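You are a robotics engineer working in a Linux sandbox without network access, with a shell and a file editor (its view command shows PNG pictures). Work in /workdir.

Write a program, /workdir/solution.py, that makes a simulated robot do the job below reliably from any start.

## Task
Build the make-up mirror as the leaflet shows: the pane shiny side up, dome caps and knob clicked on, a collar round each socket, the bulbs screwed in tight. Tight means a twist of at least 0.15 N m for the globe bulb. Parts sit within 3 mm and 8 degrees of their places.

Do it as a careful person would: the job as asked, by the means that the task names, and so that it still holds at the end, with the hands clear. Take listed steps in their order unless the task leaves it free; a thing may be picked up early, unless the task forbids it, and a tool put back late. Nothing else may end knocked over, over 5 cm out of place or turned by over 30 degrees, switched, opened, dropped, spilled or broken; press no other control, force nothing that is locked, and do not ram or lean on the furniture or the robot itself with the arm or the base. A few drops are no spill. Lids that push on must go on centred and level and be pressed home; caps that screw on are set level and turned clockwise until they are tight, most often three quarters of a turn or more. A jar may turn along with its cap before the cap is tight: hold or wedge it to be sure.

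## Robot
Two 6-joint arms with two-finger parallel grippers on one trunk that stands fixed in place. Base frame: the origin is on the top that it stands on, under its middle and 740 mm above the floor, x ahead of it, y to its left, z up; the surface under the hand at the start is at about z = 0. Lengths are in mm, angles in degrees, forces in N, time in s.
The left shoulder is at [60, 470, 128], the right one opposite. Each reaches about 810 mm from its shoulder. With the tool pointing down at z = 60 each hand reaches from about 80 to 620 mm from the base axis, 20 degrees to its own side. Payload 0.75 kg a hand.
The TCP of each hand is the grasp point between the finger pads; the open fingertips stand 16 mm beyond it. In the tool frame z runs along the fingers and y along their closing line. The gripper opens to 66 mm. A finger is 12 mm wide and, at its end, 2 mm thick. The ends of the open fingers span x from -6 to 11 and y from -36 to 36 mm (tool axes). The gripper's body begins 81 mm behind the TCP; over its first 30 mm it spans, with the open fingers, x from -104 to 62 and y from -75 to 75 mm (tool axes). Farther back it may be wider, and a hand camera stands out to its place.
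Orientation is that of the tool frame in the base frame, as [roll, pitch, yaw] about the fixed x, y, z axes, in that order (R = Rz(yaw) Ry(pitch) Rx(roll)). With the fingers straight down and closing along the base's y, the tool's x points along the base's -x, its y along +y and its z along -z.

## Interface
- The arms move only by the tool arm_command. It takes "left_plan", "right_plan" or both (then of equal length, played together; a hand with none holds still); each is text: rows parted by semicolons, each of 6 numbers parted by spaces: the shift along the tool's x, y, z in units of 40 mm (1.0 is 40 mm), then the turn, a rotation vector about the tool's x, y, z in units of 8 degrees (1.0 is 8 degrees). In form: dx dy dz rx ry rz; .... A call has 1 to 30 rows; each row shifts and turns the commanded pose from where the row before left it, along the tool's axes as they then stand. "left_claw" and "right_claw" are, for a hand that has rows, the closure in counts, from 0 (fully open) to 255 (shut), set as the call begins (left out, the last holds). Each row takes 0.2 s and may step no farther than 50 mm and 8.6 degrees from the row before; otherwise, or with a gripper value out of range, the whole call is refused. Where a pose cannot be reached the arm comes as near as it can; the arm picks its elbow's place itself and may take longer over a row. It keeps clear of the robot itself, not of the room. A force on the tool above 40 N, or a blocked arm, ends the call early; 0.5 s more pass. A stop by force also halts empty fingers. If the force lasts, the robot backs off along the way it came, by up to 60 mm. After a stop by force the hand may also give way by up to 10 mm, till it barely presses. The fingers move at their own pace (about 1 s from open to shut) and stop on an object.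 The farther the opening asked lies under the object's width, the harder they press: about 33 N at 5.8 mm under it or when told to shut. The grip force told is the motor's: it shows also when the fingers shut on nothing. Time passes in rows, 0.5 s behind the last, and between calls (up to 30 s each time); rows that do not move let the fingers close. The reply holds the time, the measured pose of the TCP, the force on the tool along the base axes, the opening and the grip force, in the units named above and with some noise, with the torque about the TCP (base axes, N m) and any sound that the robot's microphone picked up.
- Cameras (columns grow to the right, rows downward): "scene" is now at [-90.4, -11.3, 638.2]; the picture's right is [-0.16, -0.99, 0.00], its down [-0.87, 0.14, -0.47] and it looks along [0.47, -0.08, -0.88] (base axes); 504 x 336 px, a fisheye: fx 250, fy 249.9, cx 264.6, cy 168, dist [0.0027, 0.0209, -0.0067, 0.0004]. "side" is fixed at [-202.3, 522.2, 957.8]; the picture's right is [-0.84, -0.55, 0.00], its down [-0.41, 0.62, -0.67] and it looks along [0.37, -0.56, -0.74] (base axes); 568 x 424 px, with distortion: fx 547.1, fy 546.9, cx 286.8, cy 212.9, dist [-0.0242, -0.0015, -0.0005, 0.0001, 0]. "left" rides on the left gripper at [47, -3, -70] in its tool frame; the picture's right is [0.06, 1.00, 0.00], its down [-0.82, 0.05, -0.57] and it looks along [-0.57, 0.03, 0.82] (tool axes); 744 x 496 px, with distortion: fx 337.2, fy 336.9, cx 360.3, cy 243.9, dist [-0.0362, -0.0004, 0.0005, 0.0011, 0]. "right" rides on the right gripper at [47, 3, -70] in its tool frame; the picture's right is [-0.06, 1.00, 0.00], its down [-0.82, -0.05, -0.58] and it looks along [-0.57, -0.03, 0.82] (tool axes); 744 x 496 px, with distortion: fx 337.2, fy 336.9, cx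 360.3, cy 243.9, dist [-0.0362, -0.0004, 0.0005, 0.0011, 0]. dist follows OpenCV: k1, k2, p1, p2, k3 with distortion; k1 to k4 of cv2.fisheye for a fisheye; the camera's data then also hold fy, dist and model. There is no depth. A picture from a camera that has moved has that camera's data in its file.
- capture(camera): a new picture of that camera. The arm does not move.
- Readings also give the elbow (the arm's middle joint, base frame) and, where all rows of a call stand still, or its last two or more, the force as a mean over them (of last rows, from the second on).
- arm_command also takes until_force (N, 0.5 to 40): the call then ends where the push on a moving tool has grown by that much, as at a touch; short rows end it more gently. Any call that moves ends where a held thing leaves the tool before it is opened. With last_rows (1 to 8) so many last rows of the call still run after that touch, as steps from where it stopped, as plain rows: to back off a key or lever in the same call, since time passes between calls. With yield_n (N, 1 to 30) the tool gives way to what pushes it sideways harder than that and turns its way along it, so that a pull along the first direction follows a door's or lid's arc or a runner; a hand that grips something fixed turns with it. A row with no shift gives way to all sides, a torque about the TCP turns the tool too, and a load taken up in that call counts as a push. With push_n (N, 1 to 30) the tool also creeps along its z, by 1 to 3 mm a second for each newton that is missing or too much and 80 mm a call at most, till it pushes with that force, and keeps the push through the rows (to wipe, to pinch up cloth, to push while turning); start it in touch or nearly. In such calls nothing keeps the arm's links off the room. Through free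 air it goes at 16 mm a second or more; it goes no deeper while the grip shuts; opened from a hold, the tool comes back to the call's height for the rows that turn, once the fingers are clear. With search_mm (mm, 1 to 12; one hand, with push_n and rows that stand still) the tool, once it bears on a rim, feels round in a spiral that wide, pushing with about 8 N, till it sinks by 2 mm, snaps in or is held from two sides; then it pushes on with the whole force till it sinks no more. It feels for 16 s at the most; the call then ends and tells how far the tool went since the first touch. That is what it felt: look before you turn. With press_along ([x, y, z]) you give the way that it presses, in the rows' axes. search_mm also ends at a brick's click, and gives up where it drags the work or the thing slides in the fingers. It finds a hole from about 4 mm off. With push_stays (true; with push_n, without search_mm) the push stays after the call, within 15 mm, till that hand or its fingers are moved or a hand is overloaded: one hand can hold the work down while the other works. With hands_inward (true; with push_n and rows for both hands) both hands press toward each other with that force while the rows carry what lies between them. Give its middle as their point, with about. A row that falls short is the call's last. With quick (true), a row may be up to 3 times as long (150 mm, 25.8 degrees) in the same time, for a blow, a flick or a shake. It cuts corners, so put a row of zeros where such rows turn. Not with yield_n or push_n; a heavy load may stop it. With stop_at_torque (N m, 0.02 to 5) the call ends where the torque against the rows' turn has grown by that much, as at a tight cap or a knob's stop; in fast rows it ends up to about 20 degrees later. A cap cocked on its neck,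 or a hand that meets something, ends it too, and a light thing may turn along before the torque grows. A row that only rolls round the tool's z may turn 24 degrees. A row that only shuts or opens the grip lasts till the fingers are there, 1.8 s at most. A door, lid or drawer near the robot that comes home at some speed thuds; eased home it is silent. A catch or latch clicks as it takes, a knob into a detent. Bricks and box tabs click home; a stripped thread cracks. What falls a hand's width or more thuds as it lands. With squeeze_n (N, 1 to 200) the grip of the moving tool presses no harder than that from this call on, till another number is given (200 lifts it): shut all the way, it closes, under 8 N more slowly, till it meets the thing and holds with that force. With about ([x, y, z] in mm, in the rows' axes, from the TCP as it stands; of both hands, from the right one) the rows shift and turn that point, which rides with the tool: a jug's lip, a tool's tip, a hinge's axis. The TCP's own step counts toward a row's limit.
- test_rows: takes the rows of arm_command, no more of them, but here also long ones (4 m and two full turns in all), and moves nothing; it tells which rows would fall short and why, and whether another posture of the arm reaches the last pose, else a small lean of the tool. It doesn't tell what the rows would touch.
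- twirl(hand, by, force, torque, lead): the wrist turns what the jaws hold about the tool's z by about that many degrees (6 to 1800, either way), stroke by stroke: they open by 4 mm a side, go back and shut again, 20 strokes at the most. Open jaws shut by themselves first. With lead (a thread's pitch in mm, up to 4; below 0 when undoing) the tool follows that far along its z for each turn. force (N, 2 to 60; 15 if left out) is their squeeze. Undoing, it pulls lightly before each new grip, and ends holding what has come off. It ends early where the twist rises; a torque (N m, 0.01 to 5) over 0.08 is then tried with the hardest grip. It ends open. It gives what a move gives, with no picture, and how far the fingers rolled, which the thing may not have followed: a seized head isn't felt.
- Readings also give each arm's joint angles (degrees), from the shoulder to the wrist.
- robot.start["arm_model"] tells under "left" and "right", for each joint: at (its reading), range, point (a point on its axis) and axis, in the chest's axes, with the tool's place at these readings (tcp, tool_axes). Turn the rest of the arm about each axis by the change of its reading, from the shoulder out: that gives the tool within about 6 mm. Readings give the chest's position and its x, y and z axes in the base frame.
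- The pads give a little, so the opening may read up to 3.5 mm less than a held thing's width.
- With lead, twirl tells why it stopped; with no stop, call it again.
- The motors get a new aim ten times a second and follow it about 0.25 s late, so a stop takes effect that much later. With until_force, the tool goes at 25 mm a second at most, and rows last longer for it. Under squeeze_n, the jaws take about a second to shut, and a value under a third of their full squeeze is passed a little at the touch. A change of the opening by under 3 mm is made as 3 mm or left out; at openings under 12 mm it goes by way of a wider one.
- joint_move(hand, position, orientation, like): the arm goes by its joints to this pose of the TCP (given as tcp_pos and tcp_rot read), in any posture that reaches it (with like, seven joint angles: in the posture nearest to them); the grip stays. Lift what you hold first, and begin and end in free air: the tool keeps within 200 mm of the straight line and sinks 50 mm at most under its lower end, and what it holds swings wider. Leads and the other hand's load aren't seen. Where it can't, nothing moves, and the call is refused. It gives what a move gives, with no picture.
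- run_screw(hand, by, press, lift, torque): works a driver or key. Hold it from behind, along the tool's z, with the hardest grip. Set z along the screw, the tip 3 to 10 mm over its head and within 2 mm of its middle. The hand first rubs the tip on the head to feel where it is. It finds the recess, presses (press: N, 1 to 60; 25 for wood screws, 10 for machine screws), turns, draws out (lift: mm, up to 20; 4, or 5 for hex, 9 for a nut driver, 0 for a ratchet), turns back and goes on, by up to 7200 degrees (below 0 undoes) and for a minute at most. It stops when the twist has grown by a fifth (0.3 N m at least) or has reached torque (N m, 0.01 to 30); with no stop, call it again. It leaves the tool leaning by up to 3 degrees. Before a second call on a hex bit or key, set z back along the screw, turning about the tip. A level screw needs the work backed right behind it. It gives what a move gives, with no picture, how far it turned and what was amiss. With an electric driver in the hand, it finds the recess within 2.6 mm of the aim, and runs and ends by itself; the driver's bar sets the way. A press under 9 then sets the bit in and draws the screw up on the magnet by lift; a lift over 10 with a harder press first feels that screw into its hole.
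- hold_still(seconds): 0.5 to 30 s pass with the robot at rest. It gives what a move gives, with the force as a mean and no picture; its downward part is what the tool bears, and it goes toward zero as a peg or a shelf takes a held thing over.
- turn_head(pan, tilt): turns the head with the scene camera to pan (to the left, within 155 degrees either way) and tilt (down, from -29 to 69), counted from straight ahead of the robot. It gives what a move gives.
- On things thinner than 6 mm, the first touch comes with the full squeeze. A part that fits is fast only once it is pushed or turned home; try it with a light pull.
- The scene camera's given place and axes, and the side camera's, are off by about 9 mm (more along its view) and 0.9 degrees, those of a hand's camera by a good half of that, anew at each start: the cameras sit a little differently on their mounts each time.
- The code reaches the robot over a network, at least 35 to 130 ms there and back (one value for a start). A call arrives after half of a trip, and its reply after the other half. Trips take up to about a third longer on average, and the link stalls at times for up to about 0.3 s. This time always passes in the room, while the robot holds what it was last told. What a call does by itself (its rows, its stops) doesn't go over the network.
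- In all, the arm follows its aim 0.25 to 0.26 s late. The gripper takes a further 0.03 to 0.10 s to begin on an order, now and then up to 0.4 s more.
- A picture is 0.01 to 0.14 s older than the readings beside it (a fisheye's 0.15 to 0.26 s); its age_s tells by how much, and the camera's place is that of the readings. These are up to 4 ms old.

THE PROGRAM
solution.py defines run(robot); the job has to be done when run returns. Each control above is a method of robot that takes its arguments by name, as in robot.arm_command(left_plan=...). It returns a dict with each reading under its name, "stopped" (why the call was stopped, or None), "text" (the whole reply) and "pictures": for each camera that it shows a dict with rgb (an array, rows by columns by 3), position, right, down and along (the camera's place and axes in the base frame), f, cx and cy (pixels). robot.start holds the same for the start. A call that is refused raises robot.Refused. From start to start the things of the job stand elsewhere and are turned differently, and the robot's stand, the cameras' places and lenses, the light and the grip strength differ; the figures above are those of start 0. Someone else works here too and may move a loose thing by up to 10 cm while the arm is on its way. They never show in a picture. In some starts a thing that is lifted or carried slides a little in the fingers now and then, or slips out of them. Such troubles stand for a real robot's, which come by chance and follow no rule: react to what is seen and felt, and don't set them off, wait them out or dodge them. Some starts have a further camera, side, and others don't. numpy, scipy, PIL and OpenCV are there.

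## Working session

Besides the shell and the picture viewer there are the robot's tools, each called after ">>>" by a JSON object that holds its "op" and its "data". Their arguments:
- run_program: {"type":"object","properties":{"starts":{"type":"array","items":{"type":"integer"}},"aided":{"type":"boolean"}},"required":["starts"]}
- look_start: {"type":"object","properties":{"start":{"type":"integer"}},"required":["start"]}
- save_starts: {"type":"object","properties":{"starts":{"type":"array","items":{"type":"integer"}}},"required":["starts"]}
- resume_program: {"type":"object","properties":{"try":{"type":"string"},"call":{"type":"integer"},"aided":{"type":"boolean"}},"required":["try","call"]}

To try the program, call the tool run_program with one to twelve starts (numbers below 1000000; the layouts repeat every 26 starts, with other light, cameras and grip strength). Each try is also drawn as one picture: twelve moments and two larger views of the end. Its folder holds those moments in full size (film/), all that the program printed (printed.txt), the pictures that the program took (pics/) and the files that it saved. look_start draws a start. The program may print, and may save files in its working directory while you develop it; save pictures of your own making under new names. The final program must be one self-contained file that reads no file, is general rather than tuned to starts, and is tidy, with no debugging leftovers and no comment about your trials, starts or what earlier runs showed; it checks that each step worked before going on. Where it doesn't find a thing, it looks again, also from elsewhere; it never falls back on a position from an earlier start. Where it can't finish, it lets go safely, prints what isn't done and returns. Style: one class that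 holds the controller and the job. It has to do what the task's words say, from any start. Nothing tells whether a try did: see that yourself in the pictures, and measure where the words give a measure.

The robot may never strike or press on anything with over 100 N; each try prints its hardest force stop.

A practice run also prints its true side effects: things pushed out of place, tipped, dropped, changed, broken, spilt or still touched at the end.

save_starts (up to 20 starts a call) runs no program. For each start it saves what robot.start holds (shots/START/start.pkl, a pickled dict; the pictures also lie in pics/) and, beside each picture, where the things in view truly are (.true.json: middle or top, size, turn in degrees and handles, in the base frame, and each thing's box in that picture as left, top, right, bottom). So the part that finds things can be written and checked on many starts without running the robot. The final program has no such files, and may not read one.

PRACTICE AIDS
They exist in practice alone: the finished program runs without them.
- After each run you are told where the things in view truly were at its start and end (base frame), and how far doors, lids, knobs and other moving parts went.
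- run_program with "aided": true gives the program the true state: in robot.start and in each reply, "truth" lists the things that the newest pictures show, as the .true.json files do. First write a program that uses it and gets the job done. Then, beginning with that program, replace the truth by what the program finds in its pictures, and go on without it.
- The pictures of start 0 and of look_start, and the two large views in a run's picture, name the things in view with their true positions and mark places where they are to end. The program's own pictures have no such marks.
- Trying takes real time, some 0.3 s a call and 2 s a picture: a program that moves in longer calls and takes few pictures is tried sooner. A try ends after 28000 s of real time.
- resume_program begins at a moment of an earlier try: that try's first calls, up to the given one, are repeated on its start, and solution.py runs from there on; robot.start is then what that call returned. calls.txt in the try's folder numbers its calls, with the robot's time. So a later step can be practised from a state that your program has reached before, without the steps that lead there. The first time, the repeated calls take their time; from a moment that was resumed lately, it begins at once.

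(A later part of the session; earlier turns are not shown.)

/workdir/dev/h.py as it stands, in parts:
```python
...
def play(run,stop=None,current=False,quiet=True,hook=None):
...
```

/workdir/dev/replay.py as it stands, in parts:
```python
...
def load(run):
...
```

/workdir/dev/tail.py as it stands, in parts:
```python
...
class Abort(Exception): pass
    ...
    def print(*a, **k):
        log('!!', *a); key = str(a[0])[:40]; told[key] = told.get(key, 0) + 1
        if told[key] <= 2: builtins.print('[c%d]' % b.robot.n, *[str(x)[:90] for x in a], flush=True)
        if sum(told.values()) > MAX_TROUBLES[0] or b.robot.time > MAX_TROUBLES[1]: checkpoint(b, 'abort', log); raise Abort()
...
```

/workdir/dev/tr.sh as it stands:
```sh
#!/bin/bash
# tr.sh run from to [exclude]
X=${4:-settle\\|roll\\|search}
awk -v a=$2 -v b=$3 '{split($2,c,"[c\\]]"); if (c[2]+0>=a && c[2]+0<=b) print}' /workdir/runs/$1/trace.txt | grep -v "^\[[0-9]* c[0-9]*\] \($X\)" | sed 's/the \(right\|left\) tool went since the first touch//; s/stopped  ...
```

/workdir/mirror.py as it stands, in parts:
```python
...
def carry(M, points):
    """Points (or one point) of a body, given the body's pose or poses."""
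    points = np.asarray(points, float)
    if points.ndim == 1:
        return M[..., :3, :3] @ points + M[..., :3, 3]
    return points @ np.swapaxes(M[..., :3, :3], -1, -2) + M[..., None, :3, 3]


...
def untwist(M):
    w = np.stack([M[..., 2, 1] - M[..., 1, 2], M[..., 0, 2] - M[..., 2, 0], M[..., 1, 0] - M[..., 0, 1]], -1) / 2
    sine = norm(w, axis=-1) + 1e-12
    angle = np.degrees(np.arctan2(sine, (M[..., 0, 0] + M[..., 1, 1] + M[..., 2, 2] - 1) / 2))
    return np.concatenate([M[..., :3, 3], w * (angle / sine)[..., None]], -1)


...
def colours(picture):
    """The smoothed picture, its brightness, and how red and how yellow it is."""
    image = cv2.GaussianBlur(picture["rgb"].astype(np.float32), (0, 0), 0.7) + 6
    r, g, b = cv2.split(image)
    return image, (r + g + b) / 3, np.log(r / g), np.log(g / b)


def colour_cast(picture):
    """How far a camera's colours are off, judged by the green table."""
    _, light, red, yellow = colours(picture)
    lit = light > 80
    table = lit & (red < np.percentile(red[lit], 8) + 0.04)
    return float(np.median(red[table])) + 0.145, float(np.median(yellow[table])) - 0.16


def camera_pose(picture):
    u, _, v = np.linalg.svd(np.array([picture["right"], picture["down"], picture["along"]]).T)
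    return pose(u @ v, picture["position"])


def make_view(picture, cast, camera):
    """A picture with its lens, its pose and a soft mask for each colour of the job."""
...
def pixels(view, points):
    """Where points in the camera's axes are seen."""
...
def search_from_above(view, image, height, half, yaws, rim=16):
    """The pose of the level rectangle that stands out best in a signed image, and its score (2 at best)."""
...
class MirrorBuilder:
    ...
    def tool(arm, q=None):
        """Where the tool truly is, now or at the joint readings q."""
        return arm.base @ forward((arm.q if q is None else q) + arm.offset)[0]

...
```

>>> {"op": "run_program", "data": {"starts": [26,27,28,29,30,31,32,33,34,35,36,37]}}

```text
start 26: the program ran to its end; ended at 172 s after 102 calls; force stops 0; side effects: none; picture: runs/017_start26/film.png
truly, at the start (base frame, mm): mirror frame middle [326.0, -133.0, 31.0], turned -89.0 degrees; mirror pane middle [456.0, 193.0, 33.0], turned -88.0 degrees; socket collar middle [188.0, -418.0, 8.0], turned 68.0 degrees; socket collar middle [655.0, -400.0, 8.0], turned 86.0 degrees; socket collar middle [270.0, -423.0, 8.0], turned -12.0 degrees; socket collar middle [61.0, -234.0, 8.0], turned -155.0 degrees; socket collar middle [438.0, -651.0, 8.0], turned -72.0 degrees; socket collar middle [177.0, -613.0, 8.0], turned 61.0 degrees; dome cap middle [111.0, -127.0, 8.0], turned 49.0 degrees; dome cap middle [174.0, 94.0, 8.0], turned 177.0 degrees; dome cap middle [69.0, 141.0, 8.0], turned 53.0 degrees; dome cap middle [262.0, 118.0, 8.0], turned 88.0 degrees; dimmer knob middle [323.0, 188.0, 9.0], turned 58.0 degrees; globe bulb middle [650.0, -491.0, 18.0], turned 145.0 degrees; globe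 bulb middle [256.0, -519.0, 18.0], turned -90.0 degrees; globe bulb middle [288.0, -674.0, 18.0], turned 5.0 degrees
truly, at the end (base frame, mm): mirror frame middle [326.0, -133.0, 31.0], turned -89.0 degrees; mirror pane middle [343.0, -132.0, 51.0], turned -89.0 degrees; socket collar middle [188.0, -418.0, 8.0], turned 68.0 degrees; socket collar middle [655.0, -400.0, 8.0], turned 86.0 degrees; socket collar middle [270.0, -423.0, 8.0], turned -12.0 degrees; socket collar middle [61.0, -234.0, 8.0], turned -155.0 degrees; socket collar middle [438.0, -651.0, 8.0], turned -72.0 degrees; socket collar middle [177.0, -613.0, 8.0], turned 61.0 degrees; dome cap middle [111.0, -127.0, 8.0], turned 49.0 degrees; dome cap middle [174.0, 94.0, 8.0], turned 177.0 degrees; dome cap middle [69.0, 141.0, 8.0], turned 53.0 degrees; dome cap middle [262.0, 118.0, 8.0], turned 88.0 degrees; dimmer knob middle [323.0, 188.0, 9.0], turned 58.0 degrees; globe bulb middle [650.0, -491.0, 18.0], turned 145.0 degrees; globe bulb middle [256.0, -519.0, 18.0], turned -90.0 degrees; globe bulb middle [288.0, -674.0, 18.0], turned 5.0 degrees
[c102] True []

start 27: the program ran to its end; ended at 162 s after 95 calls; force stops 0; side effects: none; picture: runs/017_start27/film.png
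truly, at the start (base frame, mm): mirror frame middle [345.0, 100.0, 31.0], turned -90.0 degrees; mirror pane middle [434.0, 449.0, 33.0], turned -85.0 degrees; socket collar middle [266.0, -381.0, 8.0], turned -10.0 degrees; socket collar middle [341.0, -366.0, 8.0], turned -5.0 degrees; socket collar middle [254.0, -274.0, 8.0], turned -91.0 degrees; socket collar middle [78.0, -106.0, 8.0], turned -66.0 degrees; socket collar middle [164.0, -56.0, 8.0], turned -103.0 degrees; socket collar middle [160.0, -141.0, 8.0], turned -11.0 degrees; dome cap middle [306.0, 508.0, 8.0], turned 159.0 degrees; dome cap middle [51.0, 203.0, 8.0], turned 99.0 degrees; dome cap middle [308.0, 337.0, 8.0], turned 113.0 degrees; dome cap middle [225.0, 331.0, 8.0], turned 40.0 degrees; dimmer knob middle [269.0, 434.0, 9.0], turned 116.0 degrees; globe bulb middle [625.0, -198.0, 18.0], turned -80.0 degrees; globe bulb middle [329.0, -264.0, 18.0], turned -101.0 degrees; globe bulb middle [230.0, -158.0, 18.0], turned 120.0 degrees
truly, at the end (base frame, mm): mirror frame middle [345.0, 100.0, 31.0], turned -90.0 degrees; mirror pane middle [363.0, 101.0, 51.0], turned -90.0 degrees; socket collar middle [266.0, -381.0, 8.0], turned -10.0 degrees; socket collar middle [341.0, -366.0, 8.0], turned -5.0 degrees; socket collar middle [254.0, -274.0, 8.0], turned -91.0 degrees; socket collar middle [78.0, -106.0, 8.0], turned -66.0 degrees; socket collar middle [164.0, -56.0, 8.0], turned -103.0 degrees; socket collar middle [160.0, -141.0, 8.0], turned -11.0 degrees; dome cap middle [306.0, 508.0, 8.0], turned 159.0 degrees; dome cap middle [51.0, 203.0, 8.0], turned 99.0 degrees; dome cap middle [308.0, 337.0, 8.0], turned 113.0 degrees; dome cap middle [225.0, 331.0, 8.0], turned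 40.0 degrees; dimmer knob middle [269.0, 434.0, 9.0], turned 116.0 degrees; globe bulb middle [625.0, -198.0, 18.0], turned -80.0 degrees; globe bulb middle [329.0, -264.0, 18.0], turned -101.0 degrees; globe bulb middle [230.0, -158.0, 18.0], turned 120.0 degrees
[c95] True []

start 28: the program ran to its end; ended at 174 s after 99 calls; force stops 0; side effects: none; picture: runs/017_start28/film.png
truly, at the start (base frame, mm): mirror frame middle [281.0, 34.0, 31.0], turned -174.0 degrees; mirror pane middle [423.0, 287.0, 33.0], turned -87.0 degrees; socket collar middle [102.0, -180.0, 8.0], turned -154.0 degrees; socket collar middle [209.0, -230.0, 8.0], turned 84.0 degrees; socket collar middle [96.0, -259.0, 8.0], turned 86.0 degrees; socket collar middle [258.0, -396.0, 8.0], turned -23.0 degrees; socket collar middle [289.0, -306.0, 8.0], turned -85.0 degrees; socket collar middle [216.0, -293.0, 8.0], turned -98.0 degrees; dome cap middle [173.0, 340.0, 8.0], turned -46.0 degrees; dome cap middle [188.0, 245.0, 8.0], turned 174.0 degrees; dome cap middle [334.0, 450.0, 8.0], turned -127.0 degrees; dome cap middle [197.0, 397.0, 8.0], turned 19.0 degrees; dimmer knob middle [278.0, 219.0, 9.0], turned 131.0 degrees; globe bulb middle [567.0, -215.0, 18.0], turned 70.0 degrees; globe bulb middle [393.0, -270.0, 48.0], turned -90.0 degrees; globe bulb middle [446.0, -462.0, 18.0], turned -33.0 degrees
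truly, at the end (base frame, mm): mirror frame middle [281.0, 34.0, 31.0], turned -174.0 degrees; mirror pane middle [284.0, 17.0, 51.0], turned -175.0 degrees; socket collar middle [102.0, -180.0, 8.0], turned -154.0 degrees; socket collar middle [209.0, -230.0, 8.0], turned 84.0 degrees; socket collar middle [96.0, -259.0, 8.0], turned 86.0 degrees; socket collar middle [258.0, -396.0, 8.0], turned -23.0 degrees; socket collar middle [289.0, -306.0, 8.0], turned -85.0 degrees; socket collar middle [216.0, -293.0, 8.0], turned -98.0 degrees; dome cap middle [173.0, 340.0, 8.0], turned -46.0 degrees; dome cap middle [188.0, 245.0, 8.0], turned 174.0 degrees; dome cap middle [334.0, 450.0, 8.0], turned -127.0 degrees; dome cap middle [197.0, 397.0, 8.0], turned 19.0 degrees; dimmer knob middle [278.0, 219.0, 9.0], turned 131.0 degrees; globe bulb middle [567.0, -215.0, 18.0], turned 70.0 degrees; globe bulb middle [393.0, -270.0, 48.0], turned -90.0 degrees; globe bulb middle [446.0, -462.0, 18.0], turned -33.0 degrees
[c99] True []

start 29: the program ran to its end; ended at 232 s after 129 calls; force stops 0; side effects: none; picture: runs/017_start29/film.png
truly, at the start (base frame, mm): mirror frame middle [317.0, 82.0, 31.0], turned -91.0 degrees; mirror pane middle [388.0, 436.0, 33.0], turned -90.0 degrees; socket collar middle [240.0, -228.0, 8.0], turned 172.0 degrees; socket collar middle [494.0, -393.0, 8.0], turned -168.0 degrees; socket collar middle [179.0, -198.0, 8.0], turned 38.0 degrees; socket collar middle [19.0, -219.0, 8.0], turned -42.0 degrees; socket collar middle [261.0, -158.0, 8.0], turned 74.0 degrees; socket collar middle [192.0, -328.0, 8.0], turned -140.0 degrees; dome cap middle [228.0, 397.0, 8.0], turned 82.0 degrees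; dome cap middle [59.0, 245.0, 8.0], turned -20.0 degrees; dome cap middle [172.0, 337.0, 8.0], turned 158.0 degrees; dimmer knob middle [286.0, 306.0, 9.0], turned 57.0 degrees; globe bulb middle [99.0, -8.0, 18.0], turned -114.0 degrees; globe bulb middle [370.0, -376.0, 18.0], turned 119.0 degrees; globe bulb middle [94.0, -291.0, 18.0], turned 45.0 degrees; globe bulb middle [417.0, -146.0, 48.0], turned -90.0 degrees
truly, at the end (base frame, mm): mirror frame middle [317.0, 82.0, 31.0], turned -91.0 degrees; mirror pane middle [335.0, 83.0, 51.0], turned -90.0 degrees; socket collar middle [240.0, -228.0, 8.0], turned 172.0 degrees; socket collar middle [494.0, -393.0, 8.0], turned -168.0 degrees; socket collar middle [179.0, -198.0, 8.0], turned 38.0 degrees; socket collar middle [19.0, -219.0, 8.0], turned -42.0 degrees; socket collar middle [261.0, -158.0, 8.0], turned 74.0 degrees; socket collar middle [192.0, -328.0, 8.0], turned -140.0 degrees; dome cap middle [228.0, 397.0, 8.0], turned 82.0 degrees; dome cap middle [59.0, 245.0, 8.0], turned -20.0 degrees; dome cap middle [172.0, 337.0, 8.0], turned 158.0 degrees; dimmer knob middle [286.0, 306.0, 9.0], turned 57.0 degrees; globe bulb middle [99.0, -8.0, 18.0], turned -114.0 degrees; globe bulb middle [370.0, -376.0, 18.0], turned 119.0 degrees; globe bulb middle [94.0, -291.0, 18.0], turned 45.0 degrees; globe bulb middle [417.0, -146.0, 48.0], turned -90.0 degrees
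[c30] the left arm could not be calibrated
[c129] True []

start 30: the program ran to its end; ended at 238 s after 166 calls; force stops 0; side effects: none; picture: runs/017_start30/film.png
truly, at the start (base frame, mm): mirror frame middle [345.0, 150.0, 31.0], turned -90.0 degrees; mirror pane middle [317.0, 493.0, 33.0], turned -101.0 degrees; socket collar middle [294.0, -247.0, 8.0], turned 96.0 degrees; socket collar middle [312.0, -167.0, 8.0], turned -152.0 degrees; socket collar middle [480.0, -328.0, 8.0], turned -178.0 degrees; socket collar middle [399.0, -358.0, 8.0], turned -84.0 degrees; socket collar middle [164.0, -1.0, 8.0], turned -179.0 degrees; socket collar middle [306.0, -87.0, 8.0], turned 90.0 degrees; dome cap middle [523.0, 294.0, 8.0], turned 104.0 degrees; dome cap middle [165.0, 337.0, 8.0], turned 152.0 degrees; dome cap middle [521.0, 346.0, 8.0], turned 177.0 degrees; dome cap middle [173.0, 595.0, 8.0], turned 90.0 degrees; dimmer knob middle [181.0, 231.0, 9.0], turned -69.0 degrees; globe bulb middle [219.0, -301.0, 18.0], turned -24.0 degrees; globe bulb middle [560.0, -131.0, 18.0], turned -115.0 degrees; globe bulb middle [170.0, -177.0, 18.0], turned 176.0 degrees
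truly, at the end (base frame, mm): mirror frame middle [345.0, 150.0, 31.0], turned -90.0 degrees; mirror pane middle [363.0, 151.0, 51.0], turned -90.0 degrees; socket collar middle [294.0, -247.0, 8.0], turned 96.0 degrees; socket collar middle [312.0, -167.0, 8.0], turned -152.0 degrees; socket collar middle [480.0, -328.0, 8.0], turned -178.0 degrees; socket collar middle [399.0, -358.0, 8.0], turned -84.0 degrees; socket collar middle [164.0, -1.0, 8.0], turned -179.0 degrees; socket collar middle [306.0, -87.0, 8.0], turned 90.0 degrees; dome cap middle [523.0, 294.0, 8.0], turned 104.0 degrees; dome cap middle [165.0, 337.0, 8.0], turned 152.0 degrees; dome cap middle [521.0, 346.0, 8.0], turned 177.0 degrees; dome cap middle [173.0, 595.0, 8.0], turned 90.0 degrees; dimmer knob middle [181.0, 231.0, 9.0], turned -69.0 degrees; globe bulb middle [219.0, -301.0, 18.0], turned -24.0 degrees; globe bulb middle [560.0, -131.0, 18.0], turned -115.0 degrees; globe bulb middle [170.0, -177.0, 18.0], turned 176.0 degrees
[c63] the right arm could not be calibrated
[c88] the right arm could not be calibrated
[c166] True []

start 31: the program ran to its end; ended at 51 s after 52 calls; force stops 0; side effects: none; picture: runs/017_start31/film.png
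truly, at the start (base frame, mm): mirror frame middle [347.0, 41.0, 31.0], turned -88.0 degrees; mirror pane middle [467.0, 386.0, 33.0], turned -80.0 degrees; socket collar middle [74.0, -208.0, 8.0], turned 94.0 degrees; socket collar middle [137.0, -196.0, 8.0], turned -93.0 degrees; socket collar middle [234.0, -279.0, 8.0], turned -85.0 degrees; socket collar middle [652.0, -247.0, 8.0], turned 81.0 degrees; socket collar middle [149.0, -369.0, 8.0], turned -31.0 degrees; socket collar middle [76.0, -63.0, 8.0], turned -22.0 degrees; dome cap middle [209.0, 249.0, 8.0], turned -105.0 degrees; dome cap middle [504.0, 249.0, 8.0], turned 30.0 degrees; dome cap middle [124.0, 330.0, 8.0], turned -40.0 degrees; dome cap middle [154.0, 104.0, 8.0], turned 135.0 degrees; dimmer knob middle [277.0, 465.0, 9.0], turned 146.0 degrees; globe bulb middle [311.0, -247.0, 18.0], turned -83.0 degrees; globe bulb middle [262.0, -455.0, 18.0], turned -156.0 degrees; globe bulb middle [489.0, -421.0, 18.0], turned -1.0 degrees
truly, at the end (base frame, mm): mirror frame middle [347.0, 41.0, 31.0], turned -88.0 degrees; mirror pane middle [467.0, 386.0, 33.0], turned -80.0 degrees; socket collar middle [74.0, -208.0, 8.0], turned 94.0 degrees; socket collar middle [137.0, -196.0, 8.0], turned -93.0 degrees; socket collar middle [234.0, -279.0, 8.0], turned -85.0 degrees; socket collar middle [652.0, -247.0, 8.0], turned 81.0 degrees; socket collar middle [149.0, -369.0, 8.0], turned -31.0 degrees; socket collar middle [76.0, -63.0, 8.0], turned -22.0 degrees; dome cap middle [209.0, 249.0, 8.0], turned -105.0 degrees; dome cap middle [504.0, 249.0, 8.0], turned 30.0 degrees; dome cap middle [124.0, 330.0, 8.0], turned -40.0 degrees; dome cap middle [154.0, 104.0, 8.0], turned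 135.0 degrees; dimmer knob middle [277.0, 465.0, 9.0], turned 146.0 degrees; globe bulb middle [311.0, -247.0, 18.0], turned -83.0 degrees; globe bulb middle [262.0, -455.0, 18.0], turned -156.0 degrees; globe bulb middle [489.0, -421.0, 18.0], turned -1.0 degrees
[c12] the frame is not to be seen
[c22] the frame is not to be seen

start 32: the program ran to its end; ended at 204 s after 119 calls; force stops 0; side effects: none; picture: runs/017_start32/film.png
truly, at the start (base frame, mm): mirror frame middle [345.0, 50.0, 31.0], turned -90.0 degrees; mirror pane middle [415.0, 349.0, 33.0], turned -74.0 degrees; socket collar middle [86.0, -333.0, 8.0], turned -109.0 degrees; socket collar middle [256.0, -173.0, 8.0], turned -25.0 degrees; socket collar middle [159.0, -312.0, 8.0], turned -91.0 degrees; socket collar middle [82.0, -105.0, 8.0], turned 63.0 degrees; socket collar middle [220.0, -270.0, 8.0], turned 169.0 degrees; socket collar middle [268.0, -442.0, 8.0], turned -78.0 degrees; dome cap middle [124.0, 303.0, 8.0], turned 8.0 degrees; dome cap middle [358.0, 253.0, 8.0], turned -151.0 degrees; dome cap middle [530.0, 171.0, 8.0], turned -19.0 degrees; dome cap middle [330.0, 486.0, 8.0], turned -158.0 degrees; dimmer knob middle [507.0, 251.0, 9.0], turned -17.0 degrees; globe bulb middle [321.0, -215.0, 18.0], turned -114.0 degrees; globe bulb middle [625.0, -304.0, 18.0], turned 107.0 degrees; globe bulb middle [96.0, -238.0, 18.0], turned -73.0 degrees
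truly, at the end (base frame, mm): mirror frame middle [345.0, 50.0, 31.0], turned -90.0 degrees; mirror pane middle [363.0, 51.0, 51.0], turned -90.0 degrees; socket collar middle [86.0, -333.0, 8.0], turned -109.0 degrees; socket collar middle [256.0, -173.0, 8.0], turned -25.0 degrees; socket collar middle [159.0, -312.0, 8.0], turned -91.0 degrees; socket collar middle [82.0, -105.0, 8.0], turned 63.0 degrees; socket collar middle [220.0, -270.0, 8.0], turned 169.0 degrees; socket collar middle [268.0, -442.0, 8.0], turned -78.0 degrees; dome cap middle [124.0, 303.0, 8.0], turned 8.0 degrees; dome cap middle [364.0, 234.0, 8.0], turned -145.0 degrees; dome cap middle [530.0, 171.0, 8.0], turned -19.0 degrees; dome cap middle [330.0, 486.0, 8.0], turned -158.0 degrees; dimmer knob middle [507.0, 251.0, 9.0], turned -17.0 degrees; globe bulb middle [321.0, -215.0, 18.0], turned -114.0 degrees; globe bulb middle [625.0, -304.0, 18.0], turned 107.0 degrees; globe bulb middle [96.0, -238.0, 18.0], turned -73.0 degrees
[c76] the left arm was stopped: stopped in row 7 (left hand): the held thing left the tool; the 
[c119] True []

start 33: the program ran to its end; ended at 171 s after 97 calls; force stops 0; side effects: none; picture: runs/017_start33/film.png
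truly, at the start (base frame, mm): mirror frame middle [345.0, 50.0, 31.0], turned -90.0 degrees; mirror pane middle [471.0, 371.0, 33.0], turned -87.0 degrees; socket collar middle [290.0, -328.0, 8.0], turned -82.0 degrees; socket collar middle [153.0, -44.0, 8.0], turned -93.0 degrees; socket collar middle [350.0, -433.0, 8.0], turned 33.0 degrees; socket collar middle [222.0, -444.0, 8.0], turned -8.0 degrees; socket collar middle [208.0, -180.0, 8.0], turned -171.0 degrees; socket collar middle [26.0, -144.0, 8.0], turned 61.0 degrees; dome cap middle [94.0, 35.0, 8.0], turned -54.0 degrees; dome cap middle [150.0, 144.0, 8.0], turned 27.0 degrees; dome cap middle [228.0, 418.0, 8.0], turned -33.0 degrees; dome cap middle [282.0, 534.0, 8.0], turned -53.0 degrees; dimmer knob middle [354.0, 505.0, 9.0], turned 30.0 degrees; globe bulb middle [523.0, -221.0, 18.0], turned 85.0 degrees; globe bulb middle [393.0, -270.0, 48.0], turned -90.0 degrees; globe bulb middle [615.0, -262.0, 18.0], turned -171.0 degrees
truly, at the end (base frame, mm): mirror frame middle [345.0, 50.0, 31.0], turned -90.0 degrees; mirror pane middle [363.0, 51.0, 51.0], turned -90.0 degrees; socket collar middle [290.0, -328.0, 8.0], turned -82.0 degrees; socket collar middle [153.0, -44.0, 8.0], turned -93.0 degrees; socket collar middle [350.0, -433.0, 8.0], turned 33.0 degrees; socket collar middle [222.0, -444.0, 8.0], turned -8.0 degrees; socket collar middle [208.0, -180.0, 8.0], turned -171.0 degrees; socket collar middle [26.0, -144.0, 8.0], turned 61.0 degrees; dome cap middle [94.0, 35.0, 8.0], turned -54.0 degrees; dome cap middle [150.0, 144.0, 8.0], turned 27.0 degrees; dome cap middle [228.0, 418.0, 8.0], turned -33.0 degrees; dome cap middle [282.0, 534.0, 8.0], turned -53.0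 degrees; dimmer knob middle [354.0, 505.0, 9.0], turned 30.0 degrees; globe bulb middle [523.0, -221.0, 18.0], turned 85.0 degrees; globe bulb middle [393.0, -270.0, 48.0], turned -90.0 degrees; globe bulb middle [615.0, -262.0, 18.0], turned -171.0 degrees
[c97] True []

start 34: the program ran to its end; ended at 137 s after 86 calls; force stops 0; side effects: none; picture: runs/017_start34/film.png
truly, at the start (base frame, mm): mirror frame middle [345.0, 150.0, 31.0], turned -90.0 degrees; mirror pane middle [394.0, 491.0, 33.0], turned -70.0 degrees; socket collar middle [298.0, -87.0, 8.0], turned 121.0 degrees; socket collar middle [282.0, -233.0, 8.0], turned 3.0 degrees; socket collar middle [289.0, -161.0, 8.0], turned 139.0 degrees; socket collar middle [132.0, -161.0, 8.0], turned -93.0 degrees; socket collar middle [329.0, -381.0, 8.0], turned -170.0 degrees; socket collar middle [259.0, -345.0, 8.0], turned -130.0 degrees; dome cap middle [158.0, 220.0, 8.0], turned 128.0 degrees; dome cap middle [156.0, 259.0, 8.0], turned -104.0 degrees; dome cap middle [188.0, 403.0, 8.0], turned -50.0 degrees; dome cap middle [242.0, 449.0, 8.0], turned -156.0 degrees; dimmer knob middle [172.0, 170.0, 9.0], turned 73.0 degrees; globe bulb middle [532.0, -133.0, 18.0], turned -91.0 degrees; globe bulb middle [135.0, 15.0, 18.0], turned 109.0 degrees; globe bulb middle [400.0, -316.0, 18.0], turned 5.0 degrees
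truly, at the end (base frame, mm): mirror frame middle [345.0, 150.0, 31.0], turned -90.0 degrees; mirror pane middle [363.0, 150.0, 51.0], turned -90.0 degrees; socket collar middle [298.0, -87.0, 8.0], turned 121.0 degrees; socket collar middle [282.0, -233.0, 8.0], turned 3.0 degrees; socket collar middle [289.0, -161.0, 8.0], turned 139.0 degrees; socket collar middle [132.0, -161.0, 8.0], turned -93.0 degrees; socket collar middle [329.0, -381.0, 8.0], turned -170.0 degrees; socket collar middle [259.0, -345.0, 8.0], turned -130.0 degrees; dome cap middle [158.0, 220.0, 8.0], turned 128.0 degrees; dome cap middle [156.0, 259.0, 8.0], turned -104.0 degrees; dome cap middle [188.0, 403.0, 8.0], turned -50.0 degrees; dome cap middle [242.0, 449.0, 8.0], turned -156.0 degrees; dimmer knob middle [172.0, 170.0, 9.0], turned 73.0 degrees; globe bulb middle [532.0, -133.0, 18.0], turned -91.0 degrees; globe bulb middle [135.0, 15.0, 18.0], turned 109.0 degrees; globe bulb middle [400.0, -316.0, 18.0], turned 5.0 degrees
[c86] True []

start 35: the program ran to its end; ended at 175 s after 100 calls; force stops 0; side effects: none; picture: runs/017_start35/film.png
truly, at the start (base frame, mm): mirror frame middle [346.0, -27.0, 31.0], turned -88.0 degrees; mirror pane middle [369.0, 302.0, 33.0], turned -79.0 degrees; socket collar middle [161.0, -153.0, 8.0], turned -11.0 degrees; socket collar middle [239.0, -293.0, 8.0], turned 127.0 degrees; socket collar middle [232.0, -508.0, 8.0], turned -91.0 degrees; socket collar middle [103.0, -217.0, 8.0], turned -122.0 degrees; socket collar middle [83.0, -334.0, 8.0], turned -155.0 degrees; socket collar middle [320.0, -502.0, 8.0], turned 50.0 degrees; dome cap middle [228.0, 296.0, 8.0], turned 85.0 degrees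; dome cap middle [132.0, 132.0, 8.0], turned 131.0 degrees; dome cap middle [44.0, 122.0, 8.0], turned -154.0 degrees; dimmer knob middle [202.0, 382.0, 9.0], turned 53.0 degrees; globe bulb middle [589.0, -399.0, 18.0], turned -180.0 degrees; globe bulb middle [393.0, -370.0, 48.0], turned -90.0 degrees; globe bulb middle [417.0, -555.0, 18.0], turned -132.0 degrees; globe bulb middle [467.0, -296.0, 48.0], turned -90.0 degrees
truly, at the end (base frame, mm): mirror frame middle [346.0, -27.0, 31.0], turned -88.0 degrees; mirror pane middle [364.0, -26.0, 51.0], turned -88.0 degrees; socket collar middle [161.0, -153.0, 8.0], turned -11.0 degrees; socket collar middle [239.0, -293.0, 8.0], turned 127.0 degrees; socket collar middle [232.0, -508.0, 8.0], turned -91.0 degrees; socket collar middle [103.0, -217.0, 8.0], turned -122.0 degrees; socket collar middle [83.0, -334.0, 8.0], turned -155.0 degrees; socket collar middle [320.0, -502.0, 8.0], turned 50.0 degrees; dome cap middle [228.0, 296.0, 8.0], turned 85.0 degrees; dome cap middle [44.0, 122.0, 8.0], turned -154.0 degrees; dimmer knob middle [202.0, 382.0, 9.0], turned 53.0 degrees; globe bulb middle [589.0, -399.0, 18.0], turned -180.0 degrees; globe bulb middle [393.0, -370.0, 48.0], turned -90.0 degrees; globe bulb middle [417.0, -555.0, 18.0], turned -132.0 degrees; globe bulb middle [467.0, -296.0, 48.0], turned -90.0 degrees; globe bulb middle [202.0, -396.0, 18.0], turned -72.0 degrees
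[c100] True []

start 36: the program ran to its end; ended at 163 s after 97 calls; force stops 0; side effects: none; picture: runs/017_start36/film.png
truly, at the start (base frame, mm): mirror frame middle [317.0, 181.0, 31.0], turned -90.0 degrees; mirror pane middle [467.0, 465.0, 33.0], turned -88.0 degrees; socket collar middle [311.0, -171.0, 8.0], turned -109.0 degrees; socket collar middle [138.0, -3.0, 8.0], turned -16.0 degrees; socket collar middle [175.0, -334.0, 8.0], turned -139.0 degrees; socket collar middle [291.0, -101.0, 8.0], turned 135.0 degrees; socket collar middle [500.0, -15.0, 8.0], turned 76.0 degrees; socket collar middle [141.0, -85.0, 8.0], turned 126.0 degrees; dome cap middle [98.0, 172.0, 8.0], turned -18.0 degrees; dome cap middle [504.0, 361.0, 8.0], turned -56.0 degrees; dome cap middle [461.0, 614.0, 8.0], turned 147.0 degrees; dome cap middle [382.0, 603.0, 8.0], turned 176.0 degrees; dimmer knob middle [141.0, 298.0, 9.0], turned 82.0 degrees; globe bulb middle [393.0, -96.0, 48.0], turned -90.0 degrees; globe bulb middle [269.0, -255.0, 18.0], turned -158.0 degrees; globe bulb middle [691.0, -275.0, 18.0], turned -6.0 degrees
truly, at the end (base frame, mm): mirror frame middle [317.0, 181.0, 31.0], turned -90.0 degrees; mirror pane middle [335.0, 181.0, 51.0], turned -90.0 degrees; socket collar middle [311.0, -171.0, 8.0], turned -109.0 degrees; socket collar middle [138.0, -3.0, 8.0], turned -16.0 degrees; socket collar middle [175.0, -334.0, 8.0], turned -139.0 degrees; socket collar middle [291.0, -101.0, 8.0], turned 135.0 degrees; socket collar middle [500.0, -15.0, 8.0], turned 76.0 degrees; socket collar middle [141.0, -85.0, 8.0], turned 126.0 degrees; dome cap middle [98.0, 172.0, 8.0], turned -18.0 degrees; dome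 cap middle [504.0, 361.0, 8.0], turned -56.0 degrees; dome cap middle [461.0, 614.0, 8.0], turned 147.0 degrees; dome cap middle [382.0, 603.0, 8.0], turned 176.0 degrees; dimmer knob middle [141.0, 298.0, 9.0], turned 82.0 degrees; globe bulb middle [393.0, -96.0, 48.0], turned -90.0 degrees; globe bulb middle [269.0, -255.0, 18.0], turned -158.0 degrees; globe bulb middle [691.0, -275.0, 18.0], turned -6.0 degrees
[c97] True []

start 37: the program ran to its end; ended at 205 s after 122 calls; force stops 0; side effects: none; picture: runs/017_start37/film.png
truly, at the start (base frame, mm): mirror frame middle [298.0, 9.0, 31.0], turned -8.0 degrees; mirror pane middle [436.0, 373.0, 33.0], turned -99.0 degrees; socket collar middle [310.0, -219.0, 8.0], turned 19.0 degrees; socket collar middle [174.0, -345.0, 8.0], turned -22.0 degrees; socket collar middle [236.0, -288.0, 8.0], turned 22.0 degrees; socket collar middle [233.0, -197.0, 8.0], turned 40.0 degrees; socket collar middle [532.0, -347.0, 8.0], turned 160.0 degrees; socket collar middle [239.0, -459.0, 8.0], turned -90.0 degrees; dome cap middle [453.0, 191.0, 8.0], turned 17.0 degrees; dome cap middle [241.0, 195.0, 8.0], turned -152.0 degrees; dome cap middle [198.0, 253.0, 8.0], turned -32.0 degrees; dome cap middle [150.0, 325.0, 8.0], turned -105.0 degrees; dimmer knob middle [295.0, 455.0, 9.0], turned 22.0 degrees; globe bulb middle [431.0, -473.0, 18.0], turned -78.0 degrees; globe bulb middle [385.0, -267.0, 48.0], turned -91.0 degrees; globe bulb middle [554.0, -436.0, 18.0], turned 52.0 degrees
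truly, at the end (base frame, mm): mirror frame middle [298.0, 9.0, 31.0], turned -8.0 degrees; mirror pane middle [301.0, 27.0, 51.0], turned 172.0 degrees; socket collar middle [310.0, -219.0, 8.0], turned 19.0 degrees; socket collar middle [174.0, -345.0, 8.0], turned -22.0 degrees; socket collar middle [236.0, -288.0, 8.0], turned 22.0 degrees; socket collar middle [233.0, -197.0, 8.0], turned 40.0 degrees; socket collar middle [532.0, -347.0, 8.0], turned 160.0 degrees; socket collar middle [239.0, -459.0, 8.0], turned -90.0 degrees; dome cap middle [453.0, 191.0, 8.0], turned 17.0 degrees; dome cap middle [241.0, 195.0, 8.0], turned -152.0 degrees; dome cap middle [198.0, 253.0, 8.0], turned -32.0 degrees; dome cap middle [150.0, 325.0, 8.0], turned -105.0 degrees; dimmer knob middle [295.0, 455.0, 9.0], turned 22.0 degrees; globe bulb middle [431.0, -473.0, 18.0], turned -78.0 degrees; globe bulb middle [385.0, -267.0, 48.0], turned -91.0 degrees; globe bulb middle [554.0, -436.0, 18.0], turned 52.0 degrees
[c82] the left arm stays 6 mm off its goal
[c92] the left arm stays 4 mm off its goal
[c122] True []
```

```bash
cd /workdir; W=170 dev/tr.sh 017_start32 60 120 zzz | cut -c1-150; echo; W=150 dev/tr.sh 017_start37 66 122 zzz; cat dev/pics.py; ls runs/017_start31/pics | head -30
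```

```text
[c66] prepare bulb(323,-311,22|69) bulb(340,-199,22|68) bulb(644,-321,21|70) bulb(533,-481,20|105) bulb(477,-398,21|69) bulb(105,-224,22|70) coll(171,
[c66] checkpoint step1
[c68] find_pane [425.38 347.78 31.06] 105.8
[c68] pane_plan side 180 t -20 slew -15 flip 1 turn 180 tilt 16 c 13.6
[c72] settle [ 0.19 -0.13 -1.32]
[c74] settle [ 1.03 -0.49 0.1 ]
[c75] take_pane w 4.8
[c76] !! the left arm was stopped: 7 (left hand): the held thing left the tool; the commanded pose is now the measured one
[c81] search bulb(323,-311,22|69) bulb(340,-199,22|68) bulb(644,-321,21|70) bulb(533,-481,20|105) bulb(477,-398,21|69) bulb(105,-224,22|70) coll(171,-
[c83] find_pane [434.09 343.06 30.99] 86.2
[c83] pane_plan side 180 t -20 slew -15 flip 1 turn 180 tilt 16 c 13.3
[c86] settle [ 0.19 -0.22 0.13]
[c88] settle [ 0.66 -0.91 0.44]
[c89] take_pane w 4.8
[c92] measure_frame [357.82 49.97 -0.08] -89.63
[c92] measure_pane grip change [ 4.85 3.96 -0.95 -0. 0.04 -0.63] far holes [-7.92 3.78 70.36 -7.9 6.24 72.12] F None
[c95] settle [-0.29 -0.39 -0.48]
[c96] measure_frame [357.79 49.74 -0.14] -89.59
[c96] measure_pane grip change [ 5.23 3.18 -1.95 -0.01 0.08 -0.41] far holes [ 0.71 0.59 70.79 0.72 0.37 70.62] F None
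[c100] settle [ 0.08 -0.14 0.5 ]
[c101] measure_frame [357.62 50.39 -0.23] -89.59
[c101] measure_pane grip change [ 4.31 4.13 -1.11 0.01 0.09 -0.59] far holes [-0.9 -2.37 66.7 -0.9 -1.47 65.42] F None
[c105] settle [-0.27 -0.23 -0.13]
[c106] measure_frame [357.68 50.43 -0.21] -89.60
[c106] measure_pane grip change [ 4.62 3.86 -2.05 0.01 0.1 -0.47] far holes [ 0.09 0.46 64.14 0.09 0.14 63.97] F None
[c109] measure_frame [357.7 49.75 -0.25] -89.63
[c109] measure_pane grip change [ 4.47 5.56 3.95 0.01 0.11 -0.73] far holes [-1.8 -1.49 60.72 -1.8 -1.19 59.95] F None
[c119] measure_frame [355.42 49.39 -0.33] -89.55
[c119] inspect_pane DONE
[c119] checkpoint end
[c119] !! True []

[c69] settle [ 0.55 -0.3 0.27]
[c71] settle [ 0.86 -0.75 -1.02]
[c72] take_pane w 5.1
[c76] measure_frame [299.83 27.37 0.04] -7.66
[c76] measure_pane grip change [ 1.64 4.66 -1.8 0.05 0.09 0.28] far holes [ 1.01 4.09 67.7 1.52 4.01 69.37] F None
[c82] !! the left arm stays 6 mm off its goal
[c86] measure_frame [299.95 27.28 0.27] -7.64
[c86] measure_pane grip change [ 2.33 4.63 -2.6 0.08 0.22 -0. ] far holes [-0.98 1.29 81.13 0.66 1.06 81.02] F None
[c92] !! the left arm stays 4 mm off its goal
[c96] measure_frame [300.04 27.54 0.04] -7.65
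[c96] measure_pane grip change [ 2.72 4.45 -2.23 0.1 0.32 -0.26] far holes [ 1.81 0.17 83.4 2.16 0.12 82.06] F None
[c102] settle [-0.13 0.09 -0.3 ]
[c103] measure_frame [299.62 27.24 0.11] -7.65
[c103] measure_pane grip change [ 1.46 4.47 -1.26 0.12 0.41 0.29] far holes [-0.6 -0.1 72.43 -1.98 0.08 72.31] F None
[c108] settle [0.06 0.15 0.45]
[c109] measure_frame [299.87 27.28 0.11] -7.64
[c109] measure_pane grip change [ 1.57 4.48 -1.07 0.16 0.51 0.23] far holes [-0.46 0.22 66.14 0.14 0.14 65.42] F None
[c112] measure_frame [299.63 27.35 0.3 ] -7.66
[c112] measure_pane grip change [ 1.25 4.16 -0.91 0.19 0.61 0.19] far holes [ 0.28 0.63 51.83 0.9 0.55 51.61] F None
[c122] measure_frame [301.59 25.4 0.05] -7.68
[c122] inspect_pane DONE
[c122] checkpoint end
[c122] !! True []
"""pics.py run:call[:x0,y0,x1,y1] ... -> tmp/a.png (nearest capture at or before call)"""
from h import *
ims=[];C={}
for a in sys.argv[1:]:
    p=a.split(':'); L=C.setdefault(p[0],load(p[0]) if p[0] not in C else None); n=int(p[1])
    while L[n][0]!='capture': n-=1
    im=cv2.imread(L[n][2]['file'])
    if len(p)>2:
        x0,y0,x1,y1=map(int,p[2].split(',')); im=im[y0:y1,x0:x1]; z=min(744/im.shape[1],496/im.shape[0]); im=cv2.resize(im,None,fx=z,fy=z,interpolation=cv2.INTER_CUBIC)
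    im=cv2.copyMakeBorder(im[:496,:744],0,max(496-im.shape[0],0),0,max(744-im.shape[1],0),0); cv2.putText(im,'%s c%d'%(p[0],n),(5,20),0,.6,(0,255,255),2); ims.append(im)
if len(ims)%2 and len(ims)>1: ims.append(ims[0]*0)
cv2.imwrite('/workdir/tmp/a.png',np.vstack([np.hstack(ims[i:i+2]) for i in range(0,len(ims),2)]))
000_left.json
000_left.png
000_right.json
000_right.png
000_scene.json
000_scene.png
000_side.json
000_side.png
005_scene.json
005_scene.png
007_scene.json
007_scene.png
009_scene.json
009_scene.png
011_scene.json
011_scene.png
013_scene.json
013_scene.png
015_scene.json
015_scene.png
017_scene.json
017_scene.png
019_scene.json
019_scene.png
021_scene.json
021_scene.png
023_scene.json
023_scene.png
025_scene.json
025_scene.png
```

View /workdir/runs/017_start32/film.png

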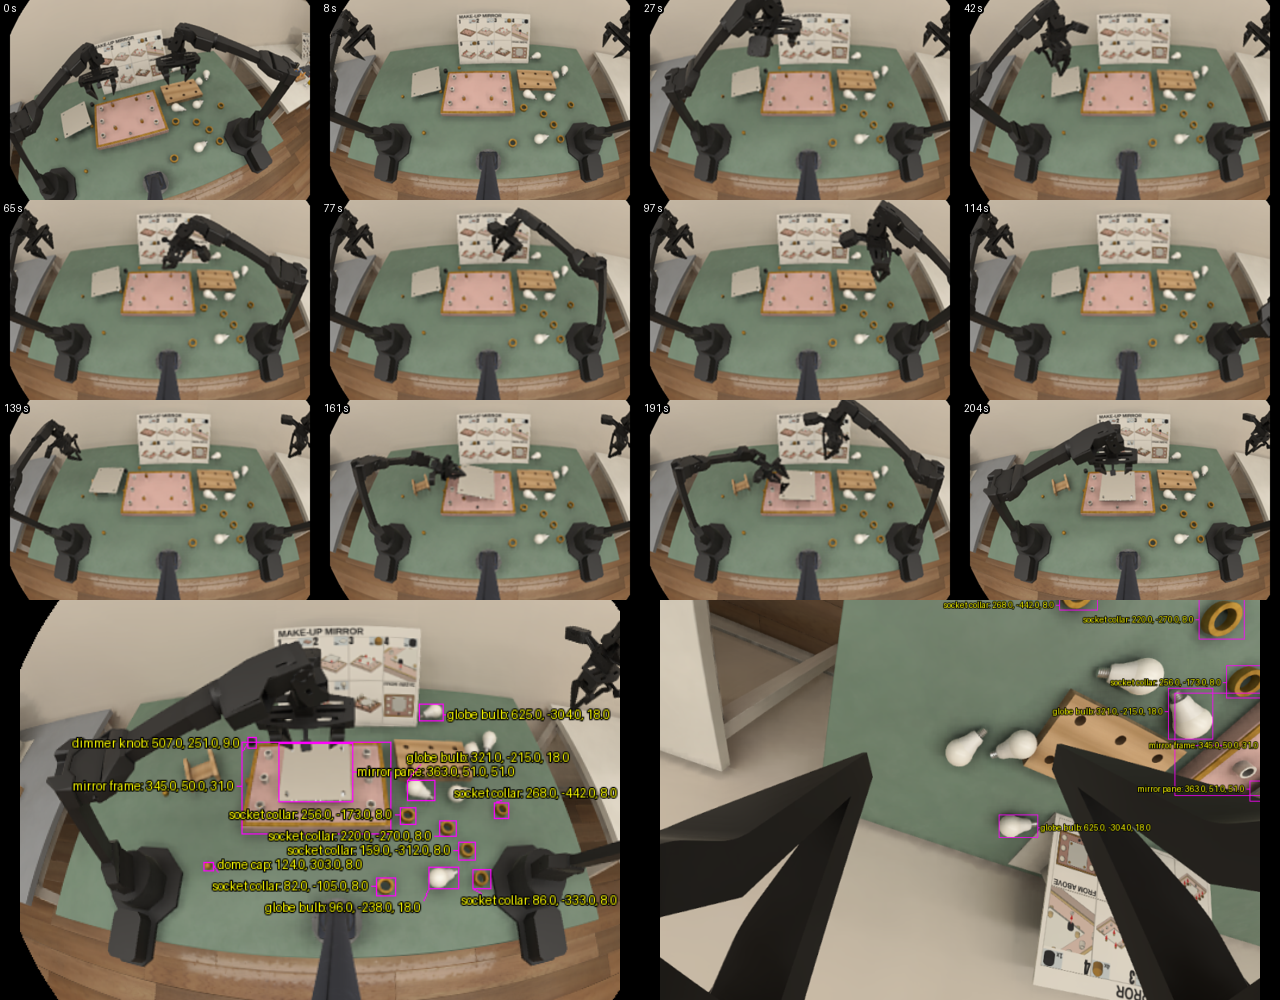

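```bash
cd /workdir/dev; cat > t1.py <<'E'
from h import *
L=load('017_start32')
for n in (74,75,76,77): 
    r=L[n][2]; print(n,r['time'],r['left_tcp_pos'],r['left_tcp_rot'],r['left_gripper_width'],r.get('heard'),len(L[n][1].get('left_plan','').split(';')))
print(L[76][1]['left_plan'][:520])
import mirror as m
L=load('017_start31'); ims=[]
for n in (4,):
    r=L[n][2]; p=dict(r['pictures']['scene'],rgb=cv2.imread(r['file'])[...,::-1].copy()); c=m.colour_cast(p); v=m.make_view(p,c,m.camera_pose(p)); print(c,m.search_from_above(v,v.masks['pink'],32,m.BOARD_HALF,range(-90,90,3))[1])
    ims=[p['rgb'][...,::-1],cv2.cvtColor((v.masks['pink']*255).astype(np.uint8),8),cv2.cvtColor((v.masks['green']*255).astype(np.uint8),8)]
    _,light,red,yellow=m.colours(p); print([(round(float(a[y,x]),2)) for y,x in((150,250),(220,200)) for a in (light,red,yellow)])
cv2.imwrite('/workdir/tmp/a.png',np.hstack(ims))
E
python t1.py
```

```text
74 129.5 [397.4, 408.9, 45.3] [110.3, 1.2, -1.3] 66.0 None 5
75 131.1 [397.7, 410.0, 45.2] [109.9, 1.4, -1.1] 4.8 None 1
76 133.6 [399.4, 389.9, 138.2] [110.1, 1.3, -1.1] 0.0 None 27
77 135.2 [401.8, 391.2, 180.8] [110.4, 0.6, -0.7] 0.0 None 5
-0.05158 0.32227 -0.09437 0.01893 0.02935 0.00415; 0.09312 0.44313 -0.19811 0.03091 0.05446 0.06942; 0.01106 0.42150 -0.15533 -0.00209 0.02716 -0.00735; 0.01150 0.42175 -0.15485 -0.00354 0.02787 -0.00751; 0.01243 0.42196 -0.15439 -0.00522 0.02857 -0.00764; -0.01308 0.35147 0.03768 -0.00584 -0.02982 0.01469; -0.11678 0.09751 0.45817 -0.00867 -0.10988 -0.03365; -0.05190 0.15223 0.41624 -0.00094 -0.10446 0.04419; -0.04447 0.15332 0.41666 -0.00125 -0.10359 0.04458; -0.03731 0.15437 0.41698 -0.00162 -0.10279 0.04491; -0
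(0.01561542272567748, 0.007375653982162472) 0.30176792
[190.22, 0.22, 0.08, 130.42, -0.13, 0.16]
```

View /workdir/tmp/a.png

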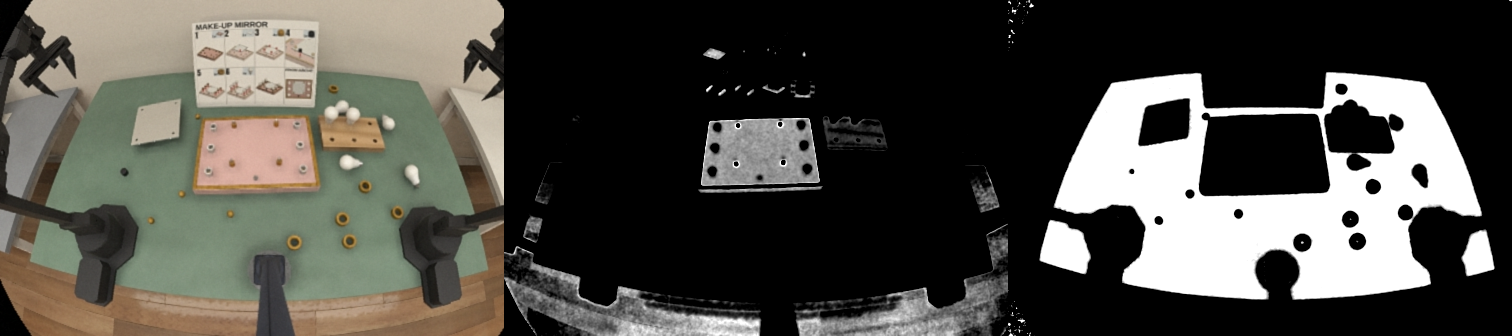

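```bash
cd /workdir/dev; cat > t2.py <<'E'
from h import *
import builtins
run,stop=sys.argv[1],int(sys.argv[2]); out=[]
def hook(m,box):
    B=m.MirrorBuilder; f=B.sight_frame; a=B.adjust
    def sf(s,v,sp):
        r=f(s,v,sp); out.append('c%d n%d s%.2f'%(box.R.n,r.count,r.share)); return r
    def ad(s,arm,shots,view,corners):
        r=a(s,arm,shots,view,corners); q,c=(np.array(x) for x in zip(*shots))
        off=m.untwist(inv(s.tool(arm,q))@c@inv(arm.mount))*(2.5,2.5,2.5,14,14,14)
        if len(shots)>5: out[-1]+=' res %s tips %s base %s'%(abs(off).max(1).round(1),None if corners is None else abs(2*(m.pixels(view,m.carry(inv(arm.mount),m.FINGER_CORNERS))-corners)).max().round(1),m.untwist(inv(arm.shoulder)@arm.base)[:2].round())
        return r
    B.sight_frame=sf; B.adjust=ad
play(run,stop,len(sys.argv)>3,hook=hook); print(run); print('\n'.join(out))
E
(python t2.py 017_start29 32 > /tmp/o1 & python t2.py 017_start30 66 > /tmp/o2; wait); cat /tmp/o1 /tmp/o2
```

```text
017_start29
c6 n259 s0.99
c8 n295 s0.99
c10 n304 s0.93
c12 n328 s0.98
c14 n232 s0.97
c16 n311 s0.98 res [1.6 1.5 1.5 2.7 2.7 3.1] tips 6.1 base [-5. -9.]
c18 n256 s0.98 res [1.5 1.4 2.  3.1 1.6 2.6 1.3] tips 7.4 base [-5. -8.]
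c20 n302 s0.99 res [1.1 1.2 1.1 1.5 1.4 1.5 1.3 1.4] tips 10.3 base [-5. -8.]
c22 n266 s0.91 res [1.  1.3 1.1 1.9 1.4 1.6 1.  1.5 1.5] tips 10.7 base [-5. -9.]
c24 n320 s0.99 res [0.6 1.3 0.6 1.5 1.2 1.8 1.1 1.2 1.2 1.2] tips 12.0 base [-5. -8.]
c27 n289 s0.99 res [0.3 1.2 0.7 1.5 1.3 1.8 0.9 1.3 1.2 0.9 1.4] tips 12.8 base [-5. -8.]
c30 n268 s0.96 res [0.4 1.  0.7 1.5 1.4 1.8 0.9 1.3 1.2 0.9 1.3 1.1] tips 13.1 base [-5. -8.]
017_start30
c6 n91 s0.27
c8 n94 s0.33
c10 n120 s0.32
c12 n334 s0.98
c14 n277 s0.99
c16 n225 s0.96
c18 n340 s0.90
c20 n257 s0.98
c22 n281 s0.97 res [1.1 1.5 4.  0.8 2.4 2.3] tips 2.0 base [ 0. -8.]
c41 n88 s0.25
c43 n73 s0.20
c45 n55 s0.19
c47 n97 s0.21
c49 n126 s0.41
c51 n108 s0.26
c53 n123 s0.28
c55 n85 s0.21
c57 n92 s0.23
c59 n93 s0.26
c61 n110 s0.29
c63 n87 s0.21
```

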